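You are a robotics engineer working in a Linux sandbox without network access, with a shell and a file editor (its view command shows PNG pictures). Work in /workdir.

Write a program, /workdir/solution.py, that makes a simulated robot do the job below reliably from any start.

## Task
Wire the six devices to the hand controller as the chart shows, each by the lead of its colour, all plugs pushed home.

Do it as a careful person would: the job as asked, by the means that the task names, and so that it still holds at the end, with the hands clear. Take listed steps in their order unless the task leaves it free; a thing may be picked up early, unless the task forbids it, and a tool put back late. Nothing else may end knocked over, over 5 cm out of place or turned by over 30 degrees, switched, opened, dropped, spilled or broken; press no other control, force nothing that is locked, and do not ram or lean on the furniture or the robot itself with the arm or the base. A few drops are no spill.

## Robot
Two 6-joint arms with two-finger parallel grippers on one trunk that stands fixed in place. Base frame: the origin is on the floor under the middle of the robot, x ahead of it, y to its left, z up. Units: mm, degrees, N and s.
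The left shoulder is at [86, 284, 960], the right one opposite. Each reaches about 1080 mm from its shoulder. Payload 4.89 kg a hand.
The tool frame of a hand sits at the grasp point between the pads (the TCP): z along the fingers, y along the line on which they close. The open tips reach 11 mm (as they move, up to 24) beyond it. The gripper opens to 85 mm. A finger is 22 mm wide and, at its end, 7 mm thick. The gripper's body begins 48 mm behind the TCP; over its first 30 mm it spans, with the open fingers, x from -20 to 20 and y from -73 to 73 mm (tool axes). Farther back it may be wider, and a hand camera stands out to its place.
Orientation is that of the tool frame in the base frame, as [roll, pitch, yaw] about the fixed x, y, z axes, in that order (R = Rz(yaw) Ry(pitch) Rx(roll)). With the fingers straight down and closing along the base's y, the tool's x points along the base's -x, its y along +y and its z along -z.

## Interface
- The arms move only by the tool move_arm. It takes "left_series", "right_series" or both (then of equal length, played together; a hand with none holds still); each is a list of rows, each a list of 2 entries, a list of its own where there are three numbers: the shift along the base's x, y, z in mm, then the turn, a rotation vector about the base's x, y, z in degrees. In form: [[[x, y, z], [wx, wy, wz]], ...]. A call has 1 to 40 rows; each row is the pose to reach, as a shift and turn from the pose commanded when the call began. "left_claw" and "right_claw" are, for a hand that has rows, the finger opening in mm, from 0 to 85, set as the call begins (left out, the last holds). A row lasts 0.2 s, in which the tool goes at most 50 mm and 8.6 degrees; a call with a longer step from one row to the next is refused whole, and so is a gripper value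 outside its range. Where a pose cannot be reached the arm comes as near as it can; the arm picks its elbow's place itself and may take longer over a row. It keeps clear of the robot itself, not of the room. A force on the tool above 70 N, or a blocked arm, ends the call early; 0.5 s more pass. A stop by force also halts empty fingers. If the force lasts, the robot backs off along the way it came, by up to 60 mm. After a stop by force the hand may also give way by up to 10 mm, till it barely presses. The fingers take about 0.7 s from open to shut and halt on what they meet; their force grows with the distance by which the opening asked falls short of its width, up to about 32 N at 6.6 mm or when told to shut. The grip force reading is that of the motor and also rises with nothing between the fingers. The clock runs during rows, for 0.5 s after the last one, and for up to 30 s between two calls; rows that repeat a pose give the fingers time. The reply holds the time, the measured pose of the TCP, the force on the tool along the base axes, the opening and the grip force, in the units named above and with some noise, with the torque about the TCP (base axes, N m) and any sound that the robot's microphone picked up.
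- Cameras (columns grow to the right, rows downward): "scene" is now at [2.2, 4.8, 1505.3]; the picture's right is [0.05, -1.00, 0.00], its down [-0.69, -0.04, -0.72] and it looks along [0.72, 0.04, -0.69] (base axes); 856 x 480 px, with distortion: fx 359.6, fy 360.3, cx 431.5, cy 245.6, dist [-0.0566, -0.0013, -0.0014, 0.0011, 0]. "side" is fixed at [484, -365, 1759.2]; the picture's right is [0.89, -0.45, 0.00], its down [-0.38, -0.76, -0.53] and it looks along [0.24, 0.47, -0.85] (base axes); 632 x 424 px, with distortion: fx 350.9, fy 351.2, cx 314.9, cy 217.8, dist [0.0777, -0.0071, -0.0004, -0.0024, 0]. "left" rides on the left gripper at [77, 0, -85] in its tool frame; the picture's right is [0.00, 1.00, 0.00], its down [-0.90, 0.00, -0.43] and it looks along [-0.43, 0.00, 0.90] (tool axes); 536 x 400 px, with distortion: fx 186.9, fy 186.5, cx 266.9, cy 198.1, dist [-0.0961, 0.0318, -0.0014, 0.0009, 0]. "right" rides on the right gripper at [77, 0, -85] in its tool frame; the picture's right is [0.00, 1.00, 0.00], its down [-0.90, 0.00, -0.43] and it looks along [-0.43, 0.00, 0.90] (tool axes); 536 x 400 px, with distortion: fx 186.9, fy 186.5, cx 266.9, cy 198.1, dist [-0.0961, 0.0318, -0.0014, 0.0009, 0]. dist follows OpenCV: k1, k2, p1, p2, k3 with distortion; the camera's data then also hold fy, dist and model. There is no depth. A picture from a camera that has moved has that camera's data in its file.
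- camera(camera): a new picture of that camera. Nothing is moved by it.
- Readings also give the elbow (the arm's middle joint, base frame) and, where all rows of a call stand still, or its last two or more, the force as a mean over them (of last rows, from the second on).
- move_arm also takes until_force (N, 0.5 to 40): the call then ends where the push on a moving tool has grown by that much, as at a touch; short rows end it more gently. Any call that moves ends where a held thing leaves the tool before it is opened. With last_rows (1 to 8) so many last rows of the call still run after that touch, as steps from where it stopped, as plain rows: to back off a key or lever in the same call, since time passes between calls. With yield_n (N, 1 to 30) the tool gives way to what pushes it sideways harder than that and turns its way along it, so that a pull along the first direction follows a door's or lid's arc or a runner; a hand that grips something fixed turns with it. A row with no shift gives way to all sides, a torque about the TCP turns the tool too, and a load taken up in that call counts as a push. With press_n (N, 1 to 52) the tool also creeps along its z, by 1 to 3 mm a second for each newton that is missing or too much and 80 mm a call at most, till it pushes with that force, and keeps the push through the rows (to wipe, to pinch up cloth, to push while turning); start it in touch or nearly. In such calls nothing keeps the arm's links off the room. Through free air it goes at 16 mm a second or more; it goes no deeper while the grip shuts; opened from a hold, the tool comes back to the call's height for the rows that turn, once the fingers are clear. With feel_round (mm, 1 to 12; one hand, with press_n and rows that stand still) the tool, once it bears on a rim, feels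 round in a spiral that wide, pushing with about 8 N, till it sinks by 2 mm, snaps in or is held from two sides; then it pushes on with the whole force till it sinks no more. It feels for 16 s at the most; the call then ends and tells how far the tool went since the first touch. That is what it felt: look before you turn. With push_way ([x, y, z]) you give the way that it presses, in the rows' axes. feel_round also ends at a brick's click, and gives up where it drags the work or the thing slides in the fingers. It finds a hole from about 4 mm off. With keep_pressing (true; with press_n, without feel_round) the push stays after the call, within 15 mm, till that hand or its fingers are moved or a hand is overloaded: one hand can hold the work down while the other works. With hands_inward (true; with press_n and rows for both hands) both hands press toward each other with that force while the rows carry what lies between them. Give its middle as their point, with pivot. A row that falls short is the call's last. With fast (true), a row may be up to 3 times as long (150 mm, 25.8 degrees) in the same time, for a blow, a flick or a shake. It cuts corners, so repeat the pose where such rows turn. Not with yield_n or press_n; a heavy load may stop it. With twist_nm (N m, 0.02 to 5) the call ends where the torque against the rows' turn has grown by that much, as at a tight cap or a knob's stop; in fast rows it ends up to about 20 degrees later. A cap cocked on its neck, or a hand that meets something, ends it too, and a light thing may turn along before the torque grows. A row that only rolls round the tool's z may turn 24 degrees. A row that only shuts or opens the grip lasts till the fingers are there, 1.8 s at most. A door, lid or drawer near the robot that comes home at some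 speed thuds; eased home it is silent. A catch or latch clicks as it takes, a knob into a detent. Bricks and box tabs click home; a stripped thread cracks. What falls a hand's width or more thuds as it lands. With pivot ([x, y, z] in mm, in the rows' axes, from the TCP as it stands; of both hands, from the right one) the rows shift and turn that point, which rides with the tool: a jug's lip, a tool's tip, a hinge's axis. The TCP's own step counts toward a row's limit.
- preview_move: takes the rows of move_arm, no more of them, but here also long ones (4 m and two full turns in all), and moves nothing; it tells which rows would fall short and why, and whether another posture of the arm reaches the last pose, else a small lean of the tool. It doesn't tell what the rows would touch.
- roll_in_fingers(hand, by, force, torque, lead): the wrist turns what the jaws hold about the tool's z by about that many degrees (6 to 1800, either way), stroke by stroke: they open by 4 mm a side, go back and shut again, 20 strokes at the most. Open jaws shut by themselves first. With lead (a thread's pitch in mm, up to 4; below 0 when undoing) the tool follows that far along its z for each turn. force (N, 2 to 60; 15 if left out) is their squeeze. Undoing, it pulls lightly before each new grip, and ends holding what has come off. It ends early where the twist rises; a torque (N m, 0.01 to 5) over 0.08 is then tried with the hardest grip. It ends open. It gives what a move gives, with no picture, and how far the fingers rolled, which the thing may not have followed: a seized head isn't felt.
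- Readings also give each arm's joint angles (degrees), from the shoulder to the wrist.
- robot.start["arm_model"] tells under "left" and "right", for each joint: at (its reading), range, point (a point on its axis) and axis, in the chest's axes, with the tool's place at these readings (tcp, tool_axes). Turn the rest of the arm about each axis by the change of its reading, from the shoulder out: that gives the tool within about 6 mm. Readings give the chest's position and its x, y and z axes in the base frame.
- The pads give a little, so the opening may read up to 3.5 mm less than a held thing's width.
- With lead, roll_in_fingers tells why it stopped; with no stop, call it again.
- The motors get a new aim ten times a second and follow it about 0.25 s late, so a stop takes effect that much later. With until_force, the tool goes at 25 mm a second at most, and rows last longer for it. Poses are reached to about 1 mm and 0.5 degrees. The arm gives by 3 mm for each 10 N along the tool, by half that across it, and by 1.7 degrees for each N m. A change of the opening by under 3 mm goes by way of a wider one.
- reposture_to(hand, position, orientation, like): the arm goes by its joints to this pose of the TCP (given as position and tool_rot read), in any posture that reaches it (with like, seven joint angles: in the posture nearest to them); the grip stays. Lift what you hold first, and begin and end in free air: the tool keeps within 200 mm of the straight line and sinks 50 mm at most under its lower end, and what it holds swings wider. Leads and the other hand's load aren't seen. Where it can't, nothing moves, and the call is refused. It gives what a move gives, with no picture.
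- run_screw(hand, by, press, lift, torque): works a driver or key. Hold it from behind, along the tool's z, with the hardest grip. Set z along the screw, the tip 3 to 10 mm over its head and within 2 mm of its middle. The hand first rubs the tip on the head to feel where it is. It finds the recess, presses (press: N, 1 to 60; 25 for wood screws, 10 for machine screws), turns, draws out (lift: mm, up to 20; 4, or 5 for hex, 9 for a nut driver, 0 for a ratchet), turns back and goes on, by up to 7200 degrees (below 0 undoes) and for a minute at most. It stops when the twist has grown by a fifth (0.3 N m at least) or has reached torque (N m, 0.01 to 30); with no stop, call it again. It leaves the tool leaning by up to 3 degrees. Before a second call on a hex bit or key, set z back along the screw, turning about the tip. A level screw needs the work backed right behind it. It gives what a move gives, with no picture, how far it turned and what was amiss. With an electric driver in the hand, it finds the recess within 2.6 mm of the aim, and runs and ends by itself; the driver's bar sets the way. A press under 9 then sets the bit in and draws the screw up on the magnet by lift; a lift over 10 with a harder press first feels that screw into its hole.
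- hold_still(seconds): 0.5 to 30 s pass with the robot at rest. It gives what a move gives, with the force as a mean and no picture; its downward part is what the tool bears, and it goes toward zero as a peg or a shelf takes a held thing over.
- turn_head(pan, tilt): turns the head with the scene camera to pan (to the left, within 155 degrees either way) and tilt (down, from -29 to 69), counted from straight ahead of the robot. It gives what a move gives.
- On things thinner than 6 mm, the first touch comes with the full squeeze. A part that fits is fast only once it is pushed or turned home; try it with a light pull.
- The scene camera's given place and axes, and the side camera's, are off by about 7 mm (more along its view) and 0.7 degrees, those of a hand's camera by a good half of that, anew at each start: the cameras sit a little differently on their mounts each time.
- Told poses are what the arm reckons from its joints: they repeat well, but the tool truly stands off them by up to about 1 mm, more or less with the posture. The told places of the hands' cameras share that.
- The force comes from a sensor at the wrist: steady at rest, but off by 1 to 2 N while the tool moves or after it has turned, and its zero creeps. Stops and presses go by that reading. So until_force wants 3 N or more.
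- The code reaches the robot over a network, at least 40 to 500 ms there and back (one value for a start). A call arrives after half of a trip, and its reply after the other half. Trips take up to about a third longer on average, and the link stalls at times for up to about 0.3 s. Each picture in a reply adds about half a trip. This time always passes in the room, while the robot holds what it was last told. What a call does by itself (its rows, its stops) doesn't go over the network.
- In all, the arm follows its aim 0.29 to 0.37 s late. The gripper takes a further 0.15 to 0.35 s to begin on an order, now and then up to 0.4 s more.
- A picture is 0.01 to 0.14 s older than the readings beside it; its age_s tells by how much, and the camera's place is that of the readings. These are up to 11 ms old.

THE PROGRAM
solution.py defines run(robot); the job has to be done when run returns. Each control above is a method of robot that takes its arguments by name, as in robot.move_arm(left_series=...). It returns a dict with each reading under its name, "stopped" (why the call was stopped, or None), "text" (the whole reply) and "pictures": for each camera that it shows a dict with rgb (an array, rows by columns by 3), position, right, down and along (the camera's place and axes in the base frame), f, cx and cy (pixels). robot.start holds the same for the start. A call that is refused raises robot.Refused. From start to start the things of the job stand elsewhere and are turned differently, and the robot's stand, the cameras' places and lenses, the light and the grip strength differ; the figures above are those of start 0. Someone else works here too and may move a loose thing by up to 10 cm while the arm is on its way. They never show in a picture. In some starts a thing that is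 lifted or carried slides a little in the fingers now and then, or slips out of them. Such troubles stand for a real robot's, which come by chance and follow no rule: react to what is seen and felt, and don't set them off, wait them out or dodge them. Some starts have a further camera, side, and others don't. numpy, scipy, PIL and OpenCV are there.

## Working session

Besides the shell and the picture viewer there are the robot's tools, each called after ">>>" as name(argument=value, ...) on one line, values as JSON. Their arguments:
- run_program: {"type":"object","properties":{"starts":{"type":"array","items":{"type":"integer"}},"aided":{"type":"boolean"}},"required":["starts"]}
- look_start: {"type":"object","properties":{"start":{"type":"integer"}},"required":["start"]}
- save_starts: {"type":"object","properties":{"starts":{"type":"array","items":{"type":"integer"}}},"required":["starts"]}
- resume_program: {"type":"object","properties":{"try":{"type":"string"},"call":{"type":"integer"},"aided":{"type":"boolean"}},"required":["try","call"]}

Start 0 reads:
clock: 0.0
left_position: [656.9, 395.8, 1007.6]
left_tool_rot: [-180.0, 0.0, 179.9]
left_contact_force: [0.0, 0.0, 0.0]
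left_ft_torque: [0.0, 0.0, 0.0]
left_gripper_width: 85.1
left_finger_force: 0.0
left_joint angles: [-10.7, 14.9, 0.0, 93.1, 108.0, 90.0, -10.7]
left_elbow: [168.9, 433.0, 1371.0]
right_position: [547.2, -120.9, 1098.1]
right_tool_rot: [179.9, 0.2, 179.9]
right_contact_force: [0.0, 0.0, 0.0]
right_ft_torque: [0.0, 0.0, 0.0]
right_gripper_width: 85.1
right_finger_force: 0.0
right_joint angles: [18.0, 8.8, 0.0, 87.1, 96.1, 89.9, 18.0]
right_elbow: [120.0, -393.0, 1380.1]
chest position: [-0.1, 0.0, 960.2]
chest axes: [[1.0, -0.0004, 0.0], [0.0004, 1.0, 0.0], [0.0, 0.0, 1.0]]
head pan, tilt: [3.1, 43.6]
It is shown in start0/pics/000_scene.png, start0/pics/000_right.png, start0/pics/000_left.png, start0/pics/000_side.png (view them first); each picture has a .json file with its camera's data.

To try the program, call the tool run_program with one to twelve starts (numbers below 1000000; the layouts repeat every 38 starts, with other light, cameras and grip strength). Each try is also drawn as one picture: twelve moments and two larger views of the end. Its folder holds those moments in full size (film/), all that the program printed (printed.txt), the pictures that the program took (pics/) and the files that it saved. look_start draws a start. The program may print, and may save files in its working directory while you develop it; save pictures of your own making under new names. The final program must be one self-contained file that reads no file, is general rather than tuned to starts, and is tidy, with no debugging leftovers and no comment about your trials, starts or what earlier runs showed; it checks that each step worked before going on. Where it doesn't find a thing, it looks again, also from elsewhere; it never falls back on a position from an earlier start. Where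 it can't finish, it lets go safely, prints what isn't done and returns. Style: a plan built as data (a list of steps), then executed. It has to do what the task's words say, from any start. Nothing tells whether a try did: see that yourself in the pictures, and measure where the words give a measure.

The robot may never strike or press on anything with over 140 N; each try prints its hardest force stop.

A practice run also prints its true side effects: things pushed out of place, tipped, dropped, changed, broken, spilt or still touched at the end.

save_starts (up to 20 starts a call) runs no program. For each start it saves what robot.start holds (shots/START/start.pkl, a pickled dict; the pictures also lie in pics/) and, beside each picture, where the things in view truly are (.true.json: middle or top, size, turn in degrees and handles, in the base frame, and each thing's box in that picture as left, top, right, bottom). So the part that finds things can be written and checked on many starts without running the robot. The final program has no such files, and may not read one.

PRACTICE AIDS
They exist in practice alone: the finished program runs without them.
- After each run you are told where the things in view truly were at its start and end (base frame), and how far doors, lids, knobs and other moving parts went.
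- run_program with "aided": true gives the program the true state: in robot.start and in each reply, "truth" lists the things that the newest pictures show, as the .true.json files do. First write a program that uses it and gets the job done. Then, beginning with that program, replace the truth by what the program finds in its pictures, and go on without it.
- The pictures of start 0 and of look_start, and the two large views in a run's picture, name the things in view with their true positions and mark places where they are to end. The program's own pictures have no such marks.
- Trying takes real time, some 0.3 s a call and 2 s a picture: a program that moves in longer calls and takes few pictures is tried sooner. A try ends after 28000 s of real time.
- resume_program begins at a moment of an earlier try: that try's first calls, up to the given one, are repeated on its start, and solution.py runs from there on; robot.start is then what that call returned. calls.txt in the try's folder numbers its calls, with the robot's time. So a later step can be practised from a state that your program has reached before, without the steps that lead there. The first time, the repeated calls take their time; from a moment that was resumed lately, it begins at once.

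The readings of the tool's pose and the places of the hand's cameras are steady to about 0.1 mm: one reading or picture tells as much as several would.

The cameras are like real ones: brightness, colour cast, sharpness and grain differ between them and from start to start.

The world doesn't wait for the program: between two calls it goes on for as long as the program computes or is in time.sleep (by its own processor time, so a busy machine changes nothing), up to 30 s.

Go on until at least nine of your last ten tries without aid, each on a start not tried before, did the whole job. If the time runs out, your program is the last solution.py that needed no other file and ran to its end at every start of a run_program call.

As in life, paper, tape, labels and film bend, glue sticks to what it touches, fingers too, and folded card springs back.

```bash
cd /workdir; ls -laR . | head -60; cat start0/pics/*.json; nproc; free -g; python3 -V
```

```text
.:
total 16
drwxr-xr-x  4 agent agent 4096 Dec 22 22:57 .
drwxr-xr-x 22 root  root  4096 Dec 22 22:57 ..
drwxr-xr-x  2 agent agent 4096 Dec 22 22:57 pics
drwxr-xr-x  3 agent agent 4096 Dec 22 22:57 start0

./pics:
total 8
drwxr-xr-x 2 agent agent 4096 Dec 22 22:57 .
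drwxr-xr-x 4 agent agent 4096 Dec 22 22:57 ..

./start0:
total 12
drwxr-xr-x 3 agent agent 4096 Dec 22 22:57 .
drwxr-xr-x 4 agent agent 4096 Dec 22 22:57 ..
drwxr-xr-x 2 agent agent 4096 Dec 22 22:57 pics

./start0/pics:
total 1516
drwxr-xr-x 2 agent agent   4096 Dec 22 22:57 .
drwxr-xr-x 3 agent agent   4096 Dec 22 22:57 ..
-rw-r--r-- 1 agent agent    274 Jan  1  1970 000_left.json
-rw-r--r-- 1 agent agent 295927 Jan  1  1970 000_left.png
-rw-r--r-- 1 agent agent    267 Jan  1  1970 000_right.json
-rw-r--r-- 1 agent agent 320716 Jan  1  1970 000_right.png
-rw-r--r-- 1 agent agent    272 Jan  1  1970 000_scene.json
-rw-r--r-- 1 agent agent 531034 Jan  1  1970 000_scene.png
-rw-r--r-- 1 agent agent    277 Jan  1  1970 000_side.json
-rw-r--r-- 1 agent agent 369786 Jan  1  1970 000_side.png
{"position": [579.7, 395.2, 1092.5], "right": [0.0016, 1.0, -0.0016], "down": [0.9032, -0.0007, 0.4292], "along": [0.4292, -0.0021, -0.9032], "f": 186.9, "cx": 266.9, "cy": 198.1, "fy": 186.5, "dist": [-0.0961, 0.0318, -0.0014, 0.0009, 0], "model": "radial", "age_s": 0.045}{"position": [470.1, -121.5, 1183.3], "right": [0.0016, 1.0, 0.0007], "down": [0.902, -0.0017, 0.4318], "along": [0.4318, 0.0, -0.902], "f": 186.9, "cx": 266.9, "cy": 198.1, "fy": 186.5, "dist": [-0.0961, 0.0318, -0.0014, 0.0009, 0], "model": "radial", "age_s": 0.03}{"position": [2.2, 4.8, 1505.3], "right": [0.0535, -0.9986, 0.0], "down": [-0.6891, -0.0369, -0.7237], "along": [0.7227, 0.0387, -0.6901], "f": 359.6, "cx": 431.5, "cy": 245.6, "fy": 360.3, "dist": [-0.0566, -0.0013, -0.0014, 0.0011, 0], "model": "radial", "age_s": 0.049}{"position": [484.0, -365.0, 1759.2], "right": [0.8947, -0.4466, 0.0], "down": [-0.3786, -0.7584, -0.5305], "along": [0.2369, 0.4746, -0.8477], "f": 350.9, "cx": 314.9, "cy": 217.8, "fy": 351.2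, "dist": [0.0777, -0.0071, -0.0004, -0.0024, 0], "model": "radial", "age_s": 0.056}2
               total        used        free      shared  buff/cache   available
Mem:               3           0           3           0           0           3
Swap:              0           0           0
Python 3.13.15
```

View /workdir/start0/pics/000_scene.png

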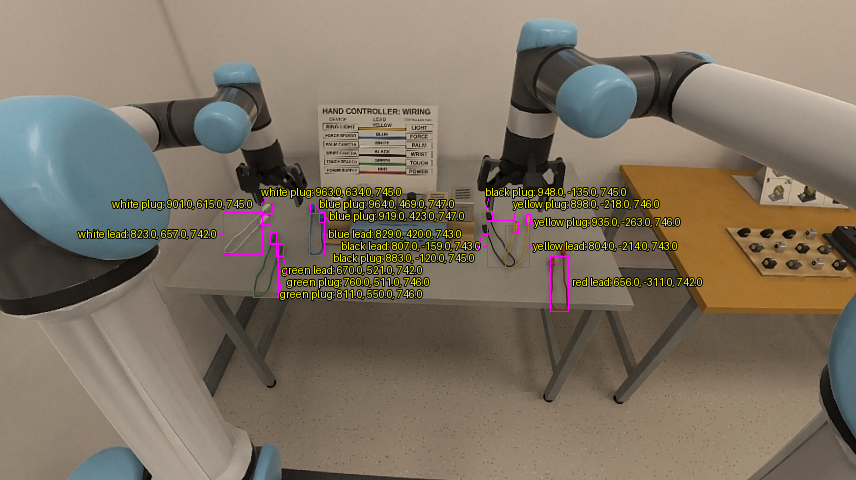

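View /workdir/start0/pics/000_right.png

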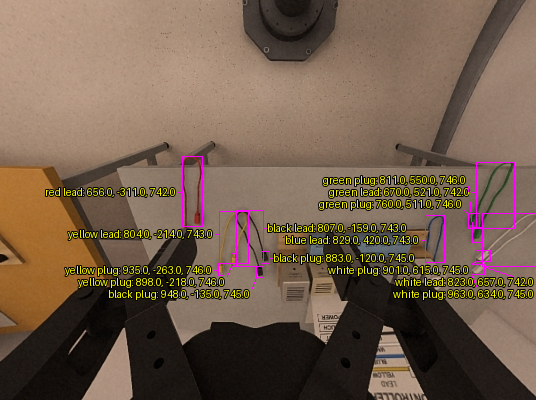

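View /workdir/start0/pics/000_left.png

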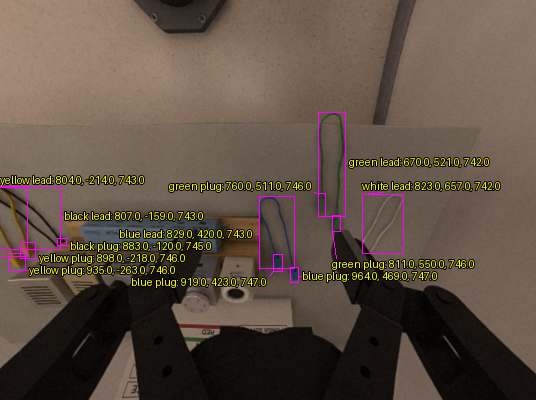

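View /workdir/start0/pics/000_side.png

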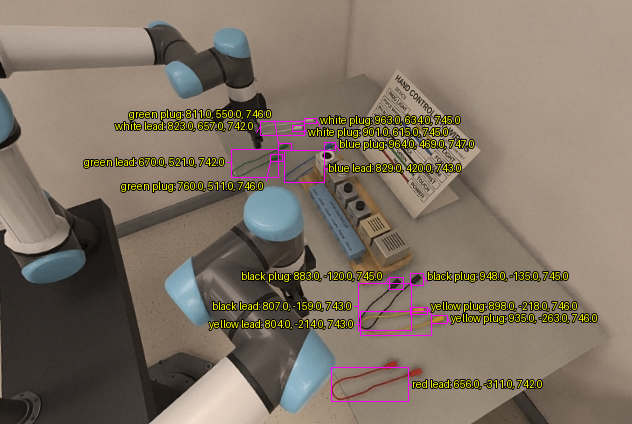

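>>> save_starts(starts=[0,1,2,3,4,5,6,7,8,9,10,11,12,13,14,15,16,17,18,19])

```text
shots/0: start.pkl, pics/000_scene.true.json, pics/000_right.true.json, pics/000_left.true.json, pics/000_side.true.json
shots/1: start.pkl, pics/000_scene.true.json, pics/000_right.true.json, pics/000_left.true.json, pics/000_side.true.json
shots/2: start.pkl, pics/000_scene.true.json, pics/000_right.true.json, pics/000_left.true.json, pics/000_side.true.json
shots/3: start.pkl, pics/000_scene.true.json, pics/000_right.true.json, pics/000_left.true.json, pics/000_side.true.json
shots/4: start.pkl, pics/000_scene.true.json, pics/000_right.true.json, pics/000_left.true.json, pics/000_side.true.json
shots/5: start.pkl, pics/000_scene.true.json, pics/000_right.true.json, pics/000_left.true.json, pics/000_side.true.json
shots/6: start.pkl, pics/000_scene.true.json, pics/000_right.true.json, pics/000_left.true.json, pics/000_side.true.json
shots/7: start.pkl, pics/000_scene.true.json, pics/000_right.true.json, pics/000_left.true.json, pics/000_side.true.json
shots/8: start.pkl, pics/000_scene.true.json, pics/000_right.true.json, pics/000_left.true.json, pics/000_side.true.json
shots/9: start.pkl, pics/000_scene.true.json, pics/000_right.true.json, pics/000_left.true.json, pics/000_side.true.json
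shots/10: start.pkl, pics/000_scene.true.json, pics/000_right.true.json, pics/000_left.true.json, pics/000_side.true.json
shots/11: start.pkl, pics/000_scene.true.json, pics/000_right.true.json, pics/000_left.true.json, pics/000_side.true.json
shots/12: start.pkl, pics/000_scene.true.json, pics/000_right.true.json, pics/000_left.true.json, pics/000_side.true.json
shots/13: start.pkl, pics/000_scene.true.json, pics/000_right.true.json, pics/000_left.true.json, pics/000_side.true.json
shots/14: start.pkl, pics/000_scene.true.json, pics/000_right.true.json, pics/000_left.true.json, pics/000_side.true.json
shots/15: start.pkl, pics/000_scene.true.json, pics/000_right.true.json, pics/000_left.true.json, pics/000_side.true.json
shots/16: start.pkl, pics/000_scene.true.json, pics/000_right.true.json, pics/000_left.true.json, pics/000_side.true.json
shots/17: start.pkl, pics/000_scene.true.json, pics/000_right.true.json, pics/000_left.true.json, pics/000_side.true.json
shots/18: start.pkl, pics/000_scene.true.json, pics/000_right.true.json, pics/000_left.true.json, pics/000_side.true.json
shots/19: start.pkl, pics/000_scene.true.json, pics/000_right.true.json, pics/000_left.true.json, pics/000_side.true.json
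```

>>> save_starts(starts=[20,21,22,23,24,25,26,27,28,29,30,31,32,33,34,35,36,37])

```text
shots/20: start.pkl, pics/000_scene.true.json, pics/000_right.true.json, pics/000_left.true.json, pics/000_side.true.json
shots/21: start.pkl, pics/000_scene.true.json, pics/000_right.true.json, pics/000_left.true.json, pics/000_side.true.json
shots/22: start.pkl, pics/000_scene.true.json, pics/000_right.true.json, pics/000_left.true.json, pics/000_side.true.json
shots/23: start.pkl, pics/000_scene.true.json, pics/000_right.true.json, pics/000_left.true.json, pics/000_side.true.json
shots/24: start.pkl, pics/000_scene.true.json, pics/000_right.true.json, pics/000_left.true.json, pics/000_side.true.json
shots/25: start.pkl, pics/000_scene.true.json, pics/000_right.true.json, pics/000_left.true.json, pics/000_side.true.json
shots/26: start.pkl, pics/000_scene.true.json, pics/000_right.true.json, pics/000_left.true.json, pics/000_side.true.json
shots/27: start.pkl, pics/000_scene.true.json, pics/000_right.true.json, pics/000_left.true.json, pics/000_side.true.json
shots/28: start.pkl, pics/000_scene.true.json, pics/000_right.true.json, pics/000_left.true.json, pics/000_side.true.json
shots/29: start.pkl, pics/000_scene.true.json, pics/000_right.true.json, pics/000_left.true.json, pics/000_side.true.json
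shots/30: start.pkl, pics/000_scene.true.json, pics/000_right.true.json, pics/000_left.true.json, pics/000_side.true.json
shots/31: start.pkl, pics/000_scene.true.json, pics/000_right.true.json, pics/000_left.true.json, pics/000_side.true.json
shots/32: start.pkl, pics/000_scene.true.json, pics/000_right.true.json, pics/000_left.true.json, pics/000_side.true.json
shots/33: start.pkl, pics/000_scene.true.json, pics/000_right.true.json, pics/000_left.true.json, pics/000_side.true.json
shots/34: start.pkl, pics/000_scene.true.json, pics/000_right.true.json, pics/000_left.true.json, pics/000_side.true.json
shots/35: start.pkl, pics/000_scene.true.json, pics/000_right.true.json, pics/000_left.true.json, pics/000_side.true.json
shots/36: start.pkl, pics/000_scene.true.json, pics/000_right.true.json, pics/000_left.true.json, pics/000_side.true.json
shots/37: start.pkl, pics/000_scene.true.json, pics/000_right.true.json, pics/000_left.true.json, pics/000_side.true.json
```

```bash
cd /workdir; ls shots/0 shots/0/pics; cat shots/0/pics/000_scene.true.json; echo; python3 -c "
import pickle
d=pickle.load(open('shots/0/start.pkl','rb'))
for k,v in d.items():
    if k=='pictures':
        for c,p in v.items():
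            print(c,{a:(b if a!='rgb' else b.shape) for a,b in p.items()})
    else: print(k,':',v)
"; pip list 2>/dev/null
```

```text
shots/0:
pics
start.pkl

shots/0/pics:
000_left.json
000_left.png
000_left.true.json
000_right.json
000_right.png
000_right.true.json
000_scene.json
000_scene.png
000_scene.true.json
000_side.json
000_side.png
000_side.true.json
{"time_s": 0.0, "things": [{"name": "yellow lead", "centre": [804.0, -214.0, 743.0], "corners": [[910.0, -260.0, 746.0], [910.0, -260.0, 746.0], [732.0, -172.0, 743.0], [728.0, -198.0, 742.0]], "top_z": 746.0, "box": [505, 225, 529, 267]}, {"name": "yellow plug", "centre": [898.0, -218.0, 746.0], "size": [12.0, 12.0, 54.0], "yaw": -105.0, "tilt": 90, "foot_top_z": [740.0, 752.0], "box": [513, 221, 518, 232]}, {"name": "yellow plug", "centre": [935.0, -263.0, 746.0], "size": [12.0, 12.0, 54.0], "yaw": -98.0, "tilt": 90, "foot_top_z": [740.0, 752.0], "box": [526, 214, 530, 225]}, {"name": "blue lead", "centre": [829.0, 420.0, 743.0], "corners": [[756.0, 384.0, 742.0], [940.0, 463.0, 747.0], [940.0, 463.0, 747.0], [748.0, 411.0, 742.0]], "top_z": 747.0, "box": [309, 213, 324, 255]}, {"name": "blue plug", "centre": [919.0, 423.0, 747.0], "size": [16.0, 14.0, 53.0], "yaw": -76.0, "tilt": 90, "foot_top_z": [740.0, 754.0], "box": [319, 212, 325, 222]}, {"name": "blue plug", "centre": [964.0, 469.0, 747.0], "size": [16.0, 14.0, 53.0], "yaw": -76.0, "tilt": 90, "foot_top_z": [740.0, 754.0], "box": [310, 203, 315, 213]}, {"name": "white lead", "centre": [823.0, 657.0, 742.0], "corners": [[941.0, 640.0, 745.0], [941.0, 640.0, 745.0], [743.0, 687.0, 742.0], [741.0, 661.0, 742.0]], "top_z": 745.0, "box": [223, 212, 262, 254]}, {"name": "white plug", "centre": [901.0, 615.0, 745.0], "size": [17.0, 11.0, 49.0], "yaw": -105.0,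 "tilt": 90, "foot_top_z": [740.0, 751.0], "box": [259, 214, 271, 224]}, {"name": "white plug", "centre": [963.0, 634.0, 745.0], "size": [17.0, 11.0, 49.0], "yaw": -105.0, "tilt": 90, "foot_top_z": [740.0, 751.0], "box": [261, 203, 272, 213]}, {"name": "black lead", "centre": [807.0, -159.0, 743.0], "corners": [[733.0, -195.0, 745.0], [926.0, -139.0, 745.0], [926.0, -139.0, 745.0], [723.0, -171.0, 746.0]], "top_z": 746.0, "box": [487, 220, 515, 267]}, {"name": "black plug", "centre": [883.0, -120.0, 745.0], "size": [17.0, 11.0, 49.0], "yaw": -76.0, "tilt": 90, "foot_top_z": [740.0, 751.0], "box": [481, 223, 489, 234]}, {"name": "black plug", "centre": [948.0, -135.0, 745.0], "size": [17.0, 11.0, 49.0], "yaw": -80.0, "tilt": 90, "foot_top_z": [740.0, 751.0], "box": [485, 211, 492, 221]}, {"name": "green lead", "centre": [670.0, 521.0, 742.0], "corners": [[592.0, 494.0, 742.0], [786.0, 547.0, 746.0], [786.0, 547.0, 746.0], [585.0, 520.0, 742.0]], "top_z": 746.0, "box": [253, 243, 278, 297]}, {"name": "green plug", "centre": [760.0, 511.0, 746.0], "size": [12.0, 12.0, 54.0], "yaw": -84.0, "tilt": 90, "foot_top_z": [740.0, 752.0], "box": [276, 244, 283, 256]}, {"name": "green plug", "centre": [811.0, 550.0, 746.0], "size": [12.0, 12.0, 54.0], "yaw": -84.0, "tilt": 90, "foot_top_z": [740.0, 752.0], "box": [270, 232, 276, 244]}, {"name": "red lead", "centre": [656.0, -311.0, 742.0], "corners": [[770.0, -345.0, 746.0], [770.0, -345.0, 746.0], [580.0, -281.0, 742.0], [577.0, -310.0, 742.0]], "top_z": 746.0, "box": [550, 256, 568, 311]}]}
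stopped : None
text : clock: 0.0
left_position: [656.9, 395.8, 1007.6]
left_tool_rot: [-180.0, 0.0, 179.9]
left_contact_force: [0.0, 0.0, 0.0]
left_ft_torque: [0.0, 0.0, 0.0]
left_gripper_width: 85.1
left_finger_force: 0.0
left_joint angles: [-10.7, 14.9, 0.0, 93.1, 108.0, 90.0, -10.7]
left_elbow: [168.9, 433.0, 1371.0]
right_position: [547.2, -120.9, 1098.1]
right_tool_rot: [179.9, 0.2, 179.9]
right_contact_force: [0.0, 0.0, 0.0]
right_ft_torque: [0.0, 0.0, 0.0]
right_gripper_width: 85.1
right_finger_force: 0.0
right_joint angles: [18.0, 8.8, 0.0, 87.1, 96.1, 89.9, 18.0]
right_elbow: [120.0, -393.0, 1380.1]
chest position: [-0.1, 0.0, 960.2]
chest axes: [[1.0, -0.0004, 0.0], [0.0004, 1.0, 0.0], [0.0, 0.0, 1.0]]
head pan, tilt: [3.1, 43.6]
clock : 0.0
left_position : [656.9, 395.8, 1007.6]
left_tool_rot : [-180.0, 0.0, 179.9]
left_contact_force : [0.0, 0.0, 0.0]
left_ft_torque : [0.0, 0.0, 0.0]
left_gripper_width : 85.1
left_finger_force : 0.0
left_joint angles : [-10.7, 14.9, 0.0, 93.1, 108.0, 90.0, -10.7]
left_elbow : [168.9, 433.0, 1371.0]
right_position : [547.2, -120.9, 1098.1]
right_tool_rot : [179.9, 0.2, 179.9]
right_contact_force : [0.0, 0.0, 0.0]
right_ft_torque : [0.0, 0.0, 0.0]
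right_gripper_width : 85.1
right_finger_force : 0.0
right_joint angles : [18.0, 8.8, 0.0, 87.1, 96.1, 89.9, 18.0]
right_elbow : [120.0, -393.0, 1380.1]
chest position : [-0.1, 0.0, 960.2]
chest axes : [[1.0, -0.0004, 0.0], [0.0004, 1.0, 0.0], [0.0, 0.0, 1.0]]
head pan, tilt : [3.1, 43.6]
scene {'position': array([   2.2,    4.8, 1505.3]), 'right': array([ 0.0535, -0.9986,  0.    ]), 'down': array([-0.6891, -0.0369, -0.7237]), 'along': array([ 0.7227,  0.0387, -0.6901]), 'f': 359.6, 'cx': 431.5, 'cy': 245.6, 'fy': 360.3, 'dist': array([-0.0566, -0.0013, -0.0014,  0.0011,  0.    ]), 'model': 'radial', 'age_s': 0.049, 'rgb': (480, 856, 3)}
right {'position': array([ 470.1, -121.5, 1183.3]), 'right': array([1.6e-03, 1.0e+00, 7.0e-04]), 'down': array([ 0.902 , -0.0017,  0.4318]), 'along': array([ 0.4318,  0.    , -0.902 ]), 'f': 186.9, 'cx': 266.9, 'cy': 198.1, 'fy': 186.5, 'dist': array([-0.0961,  0.0318, -0.0014,  0.0009,  0.    ]), 'model': 'radial', 'age_s': 0.03, 'rgb': (400, 536, 3)}
left {'position': array([ 579.7,  395.2, 1092.5]), 'right': array([ 0.0016,  1.    , -0.0016]), 'down': array([ 9.032e-01, -7.000e-04,  4.292e-01]), 'along': array([ 0.4292, -0.0021, -0.9032]), 'f': 186.9, 'cx': 266.9, 'cy': 198.1, 'fy': 186.5, 'dist': array([-0.0961,  0.0318, -0.0014,  0.0009,  0.    ]), 'model': 'radial', 'age_s': 0.045, 'rgb': (400, 536, 3)}
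side {'position': array([ 484. , -365. , 1759.2]), 'right': array([ 0.8947, -0.4466,  0.    ]), 'down': array([-0.3786, -0.7584, -0.5305]), 'along': array([ 0.2369,  0.4746, -0.8477]), 'f': 350.9, 'cx': 314.9, 'cy': 217.8, 'fy': 351.2, 'dist': array([ 0.0777, -0.0071, -0.0004, -0.0024,  0.    ]), 'model': 'radial', 'age_s': 0.056, 'rgb': (424, 632, 3)}
arm_model : {'left': {'at': [-10.67, 14.89, 0.0, 93.09, 107.98, 89.99, -10.7], 'range': [[-170.0, 170.0], [-95.0, 112.0], [0.0, 0.0], [2.0, 164.0], [-66.0, 273.0], [-170.0, 170.0], [-175.0, 175.0]], 'point': [[60.0, 420.0, 0.0], [85.6, 284.4, 0.0], [85.6, 284.4, 0.0], [168.6, 433.3, 410.7], [535.0, 502.4, 289.7], [558.5, 377.6, 289.7], [656.8, 396.1, 189.7]], 'axis': [[0.0, 0.0, -1.0], [-0.1851, 0.9827, 0.0], [0.0, 0.0, 0.0], [-0.1851, 0.9827, 0.0], [0.1851, -0.9827, 0.0], [0.9827, 0.1851, -0.0001], [0.0001, 0.0002, 1.0]], 'slides': [False, False, False, False, False, False, False], 'tcp': [656.8, 396.0, 47.6], 'tool_axes': [[-1.0, 0.0006, 0.0001], [0.0006, 1.0, -0.0002], [-0.0001, -0.0002, -1.0]]}, 'right': {'at': [17.97, 8.8, 0.0, 87.09, 96.11, 89.94, 18.02], 'range': [[-170.0, 170.0], [-95.0, 112.0], [0.0, 0.0], [2.0, 164.0], [-66.0, 273.0], [-170.0, 170.0], [-175.0, 175.0]], 'point': [[60.0, -420.0, 0.0], [17.4, -288.7, 0.0], [17.4, -288.7, 0.0], [119.7, -393.3, 420.0], [490.6, -273.0, 379.7], [451.4, -152.2, 379.7], [546.9, -121.1, 280.1]], 'axis': [[0.0, 0.0, 1.0], [-0.3086, 0.9512, 0.0], [0.0, 0.0, 0.0], [-0.3086, 0.9512, 0.0], [0.3086, -0.9512, 0.0], [-0.9512, -0.3086, -0.0037], [0.0032, 0.0021, -1.0]], 'slides': [False, False, False, False, False, False, False], 'tcp': [547.3, -120.8, 138.1], 'tool_axes': [[-1.0, 0.0008, -0.0032], [0.0007, 1.0, 0.0021], [0.0032, 0.0021, -1.0]]}}
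```

```bash
cd /workdir; python3 -c "
import cv2,numpy as np, scipy, PIL
print(cv2.__version__, np.__version__, scipy.__version__, PIL.__version__)
import glob,json
names=set()
for f in glob.glob('shots/*/pics/*.true.json'):
    for t in json.load(open(f))['things']: names.add(t['name'])
print(names)
for s in range(38):
    print(s, [ (c, cv2.imread(f'shots/{s}/pics/000_{c}.png').shape[:2]) for c in ['scene','left','side'] if cv2.imread(f'shots/{s}/pics/000_{c}.png') is not None])
im=cv2.imread('shots/0/pics/000_scene.png')
cv2.imwrite('/tmp/a.png',cv2.resize(im[80:330,200:600],None,fx=4,fy=4,interpolation=cv2.INTER_CUBIC))
" 2>&1 | grep -v WARN; cat shots/0/pics/000_side.true.json | head -c 600; ls /usr/share/fonts -R | head -30; python3 -c "import matplotlib" ; python3 -c "import torch"; python3 -c "import sklearn"; which gcc g++
```

```text
4.12.0 2.3.5 1.16.1 12.3.0
{'green lead', 'black plug', 'white plug', 'black lead', 'green plug', 'blue lead', 'white lead', 'yellow plug', 'red lead', 'yellow lead', 'blue plug'}
0 [('scene', (480, 856)), ('left', (400, 536)), ('side', (424, 632))]
1 [('scene', (480, 856)), ('left', (400, 536)), ('side', (424, 632))]
2 [('scene', (480, 856)), ('left', (400, 536)), ('side', (424, 632))]
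3 [('scene', (480, 856)), ('left', (400, 536)), ('side', (424, 632))]
4 [('scene', (480, 856)), ('left', (400, 536)), ('side', (424, 632))]
5 [('scene', (480, 856)), ('left', (400, 536)), ('side', (424, 632))]
6 [('scene', (480, 856)), ('left', (400, 536)), ('side', (424, 632))]
7 [('scene', (480, 856)), ('left', (400, 536)), ('side', (424, 632))]
8 [('scene', (480, 856)), ('left', (400, 536)), ('side', (424, 632))]
9 [('scene', (480, 856)), ('left', (400, 536)), ('side', (424, 632))]
10 [('scene', (480, 856)), ('left', (400, 536)), ('side', (424, 632))]
11 [('scene', (480, 856)), ('left', (400, 536)), ('side', (424, 632))]
12 [('scene', (480, 856)), ('left', (400, 536)), ('side', (424, 632))]
13 [('scene', (480, 856)), ('left', (400, 536)), ('side', (424, 632))]
14 [('scene', (480, 856)), ('left', (400, 536)), ('side', (424, 632))]
15 [('scene', (480, 856)), ('left', (400, 536)), ('side', (424, 632))]
16 [('scene', (480, 856)), ('left', (400, 536)), ('side', (424, 632))]
17 [('scene', (480, 856)), ('left', (400, 536)), ('side', (424, 632))]
18 [('scene', (480, 856)), ('left', (400, 536)), ('side', (424, 632))]
19 [('scene', (480, 856)), ('left', (400, 536)), ('side', (424, 632))]
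20 [('scene', (480, 856)), ('left', (400, 536)), ('side', (424, 632))]
21 [('scene', (480, 856)), ('left', (400, 536)), ('side', (424, 632))]
22 [('scene', (480, 856)), ('left', (400, 536)), ('side', (424, 632))]
23 [('scene', (480, 856)), ('left', (400, 536)), ('side', (424, 632))]
24 [('scene', (480, 856)), ('left', (400, 536)), ('side', (424, 632))]
25 [('scene', (480, 856)), ('left', (400, 536)), ('side', (424, 632))]
26 [('scene', (480, 856)), ('left', (400, 536)), ('side', (424, 632))]
27 [('scene', (480, 856)), ('left', (400, 536)), ('side', (424, 632))]
28 [('scene', (480, 856)), ('left', (400, 536)), ('side', (424, 632))]
29 [('scene', (480, 856)), ('left', (400, 536)), ('side', (424, 632))]
30 [('scene', (480, 856)), ('left', (400, 536)), ('side', (424, 632))]
31 [('scene', (480, 856)), ('left', (400, 536)), ('side', (424, 632))]
32 [('scene', (480, 856)), ('left', (400, 536)), ('side', (424, 632))]
33 [('scene', (480, 856)), ('left', (400, 536)), ('side', (424, 632))]
34 [('scene', (480, 856)), ('left', (400, 536)), ('side', (424, 632))]
35 [('scene', (480, 856)), ('left', (400, 536)), ('side', (424, 632))]
36 [('scene', (480, 856)), ('left', (400, 536)), ('side', (424, 632))]
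37 [('scene', (480, 856)), ('left', (400, 536)), ('side', (424, 632))]
{"time_s": 0.0, "things": [{"name": "yellow lead", "centre": [804.0, -214.0, 743.0], "corners": [[910.0, -260.0, 746.0], [910.0, -260.0, 746.0], [732.0, -172.0, 743.0], [728.0, -198.0, 742.0]], "top_z": 746.0, "box": [360, 311, 431, 335]}, {"name": "yellow plug", "centre": [898.0, -218.0, 746.0], "size": [12.0, 12.0, 54.0], "yaw": -105.0, "tilt": 90, "foot_top_z": [740.0, 752.0], "box": [410, 307, 427, 314]}, {"name": "yellow plug", "centre": [935.0, -263.0, 746.0], "size": [12.0, 12.0, 54.0], "yaw": -98.0, "tilt": 90, "foot_top_z": [740.0, 752.0], "box": [431, 315, 447, 323]}, {"name": "blue ls: cannot access '/usr/share/fonts': No such file or directory
Traceback (most recent call last):
  File "<string>", line 1, in <module>
    import matplotlib
ModuleNotFoundError: No module named 'matplotlib'
Traceback (most recent call last):
  File "<string>", line 1, in <module>
    import torch
ModuleNotFoundError: No module named 'torch'
Traceback (most recent call last):
  File "<string>", line 1, in <module>
    import sklearn
ModuleNotFoundError: No module named 'sklearn'
which: no gcc in (/usr/local/sbin:/usr/local/bin:/usr/sbin:/usr/bin:/sbin:/bin)
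which: no g++ in (/usr/local/sbin:/usr/local/bin:/usr/sbin:/usr/bin:/sbin:/bin)
```

View /tmp/a.png

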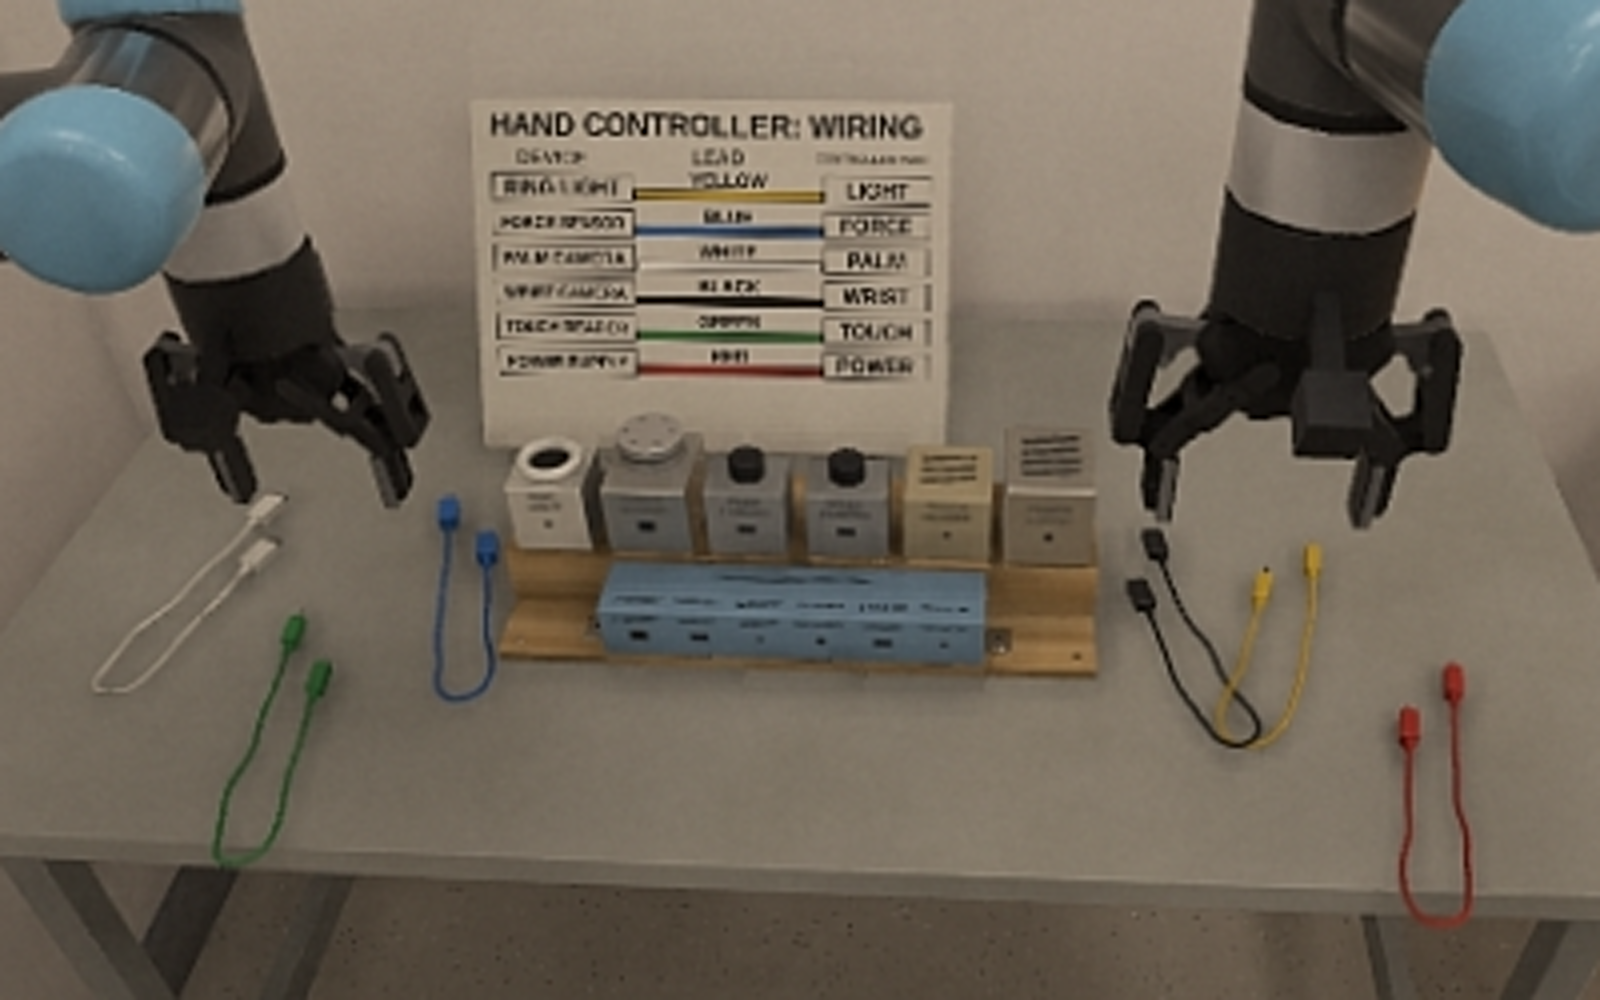

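```bash
cd /workdir; mkdir -p tmp; python3 -c "
import cv2,numpy as np
for k in range(0,38,6):
    ims=[]
    for s in range(k,k+6):
        im=cv2.imread(f'shots/{s%38}/pics/000_scene.png')
        c=cv2.resize(im[70:350,190:670],None,fx=2,fy=2,interpolation=cv2.INTER_CUBIC)
        cv2.putText(c,str(s),(10,30),0,1,(0,0,255),2)
        ims.append(c)
    cv2.imwrite(f'tmp/m{k}.png',np.vstack([np.hstack(ims[i:i+2]) for i in (0,2,4)]))
"
```

```text
(no output)
```

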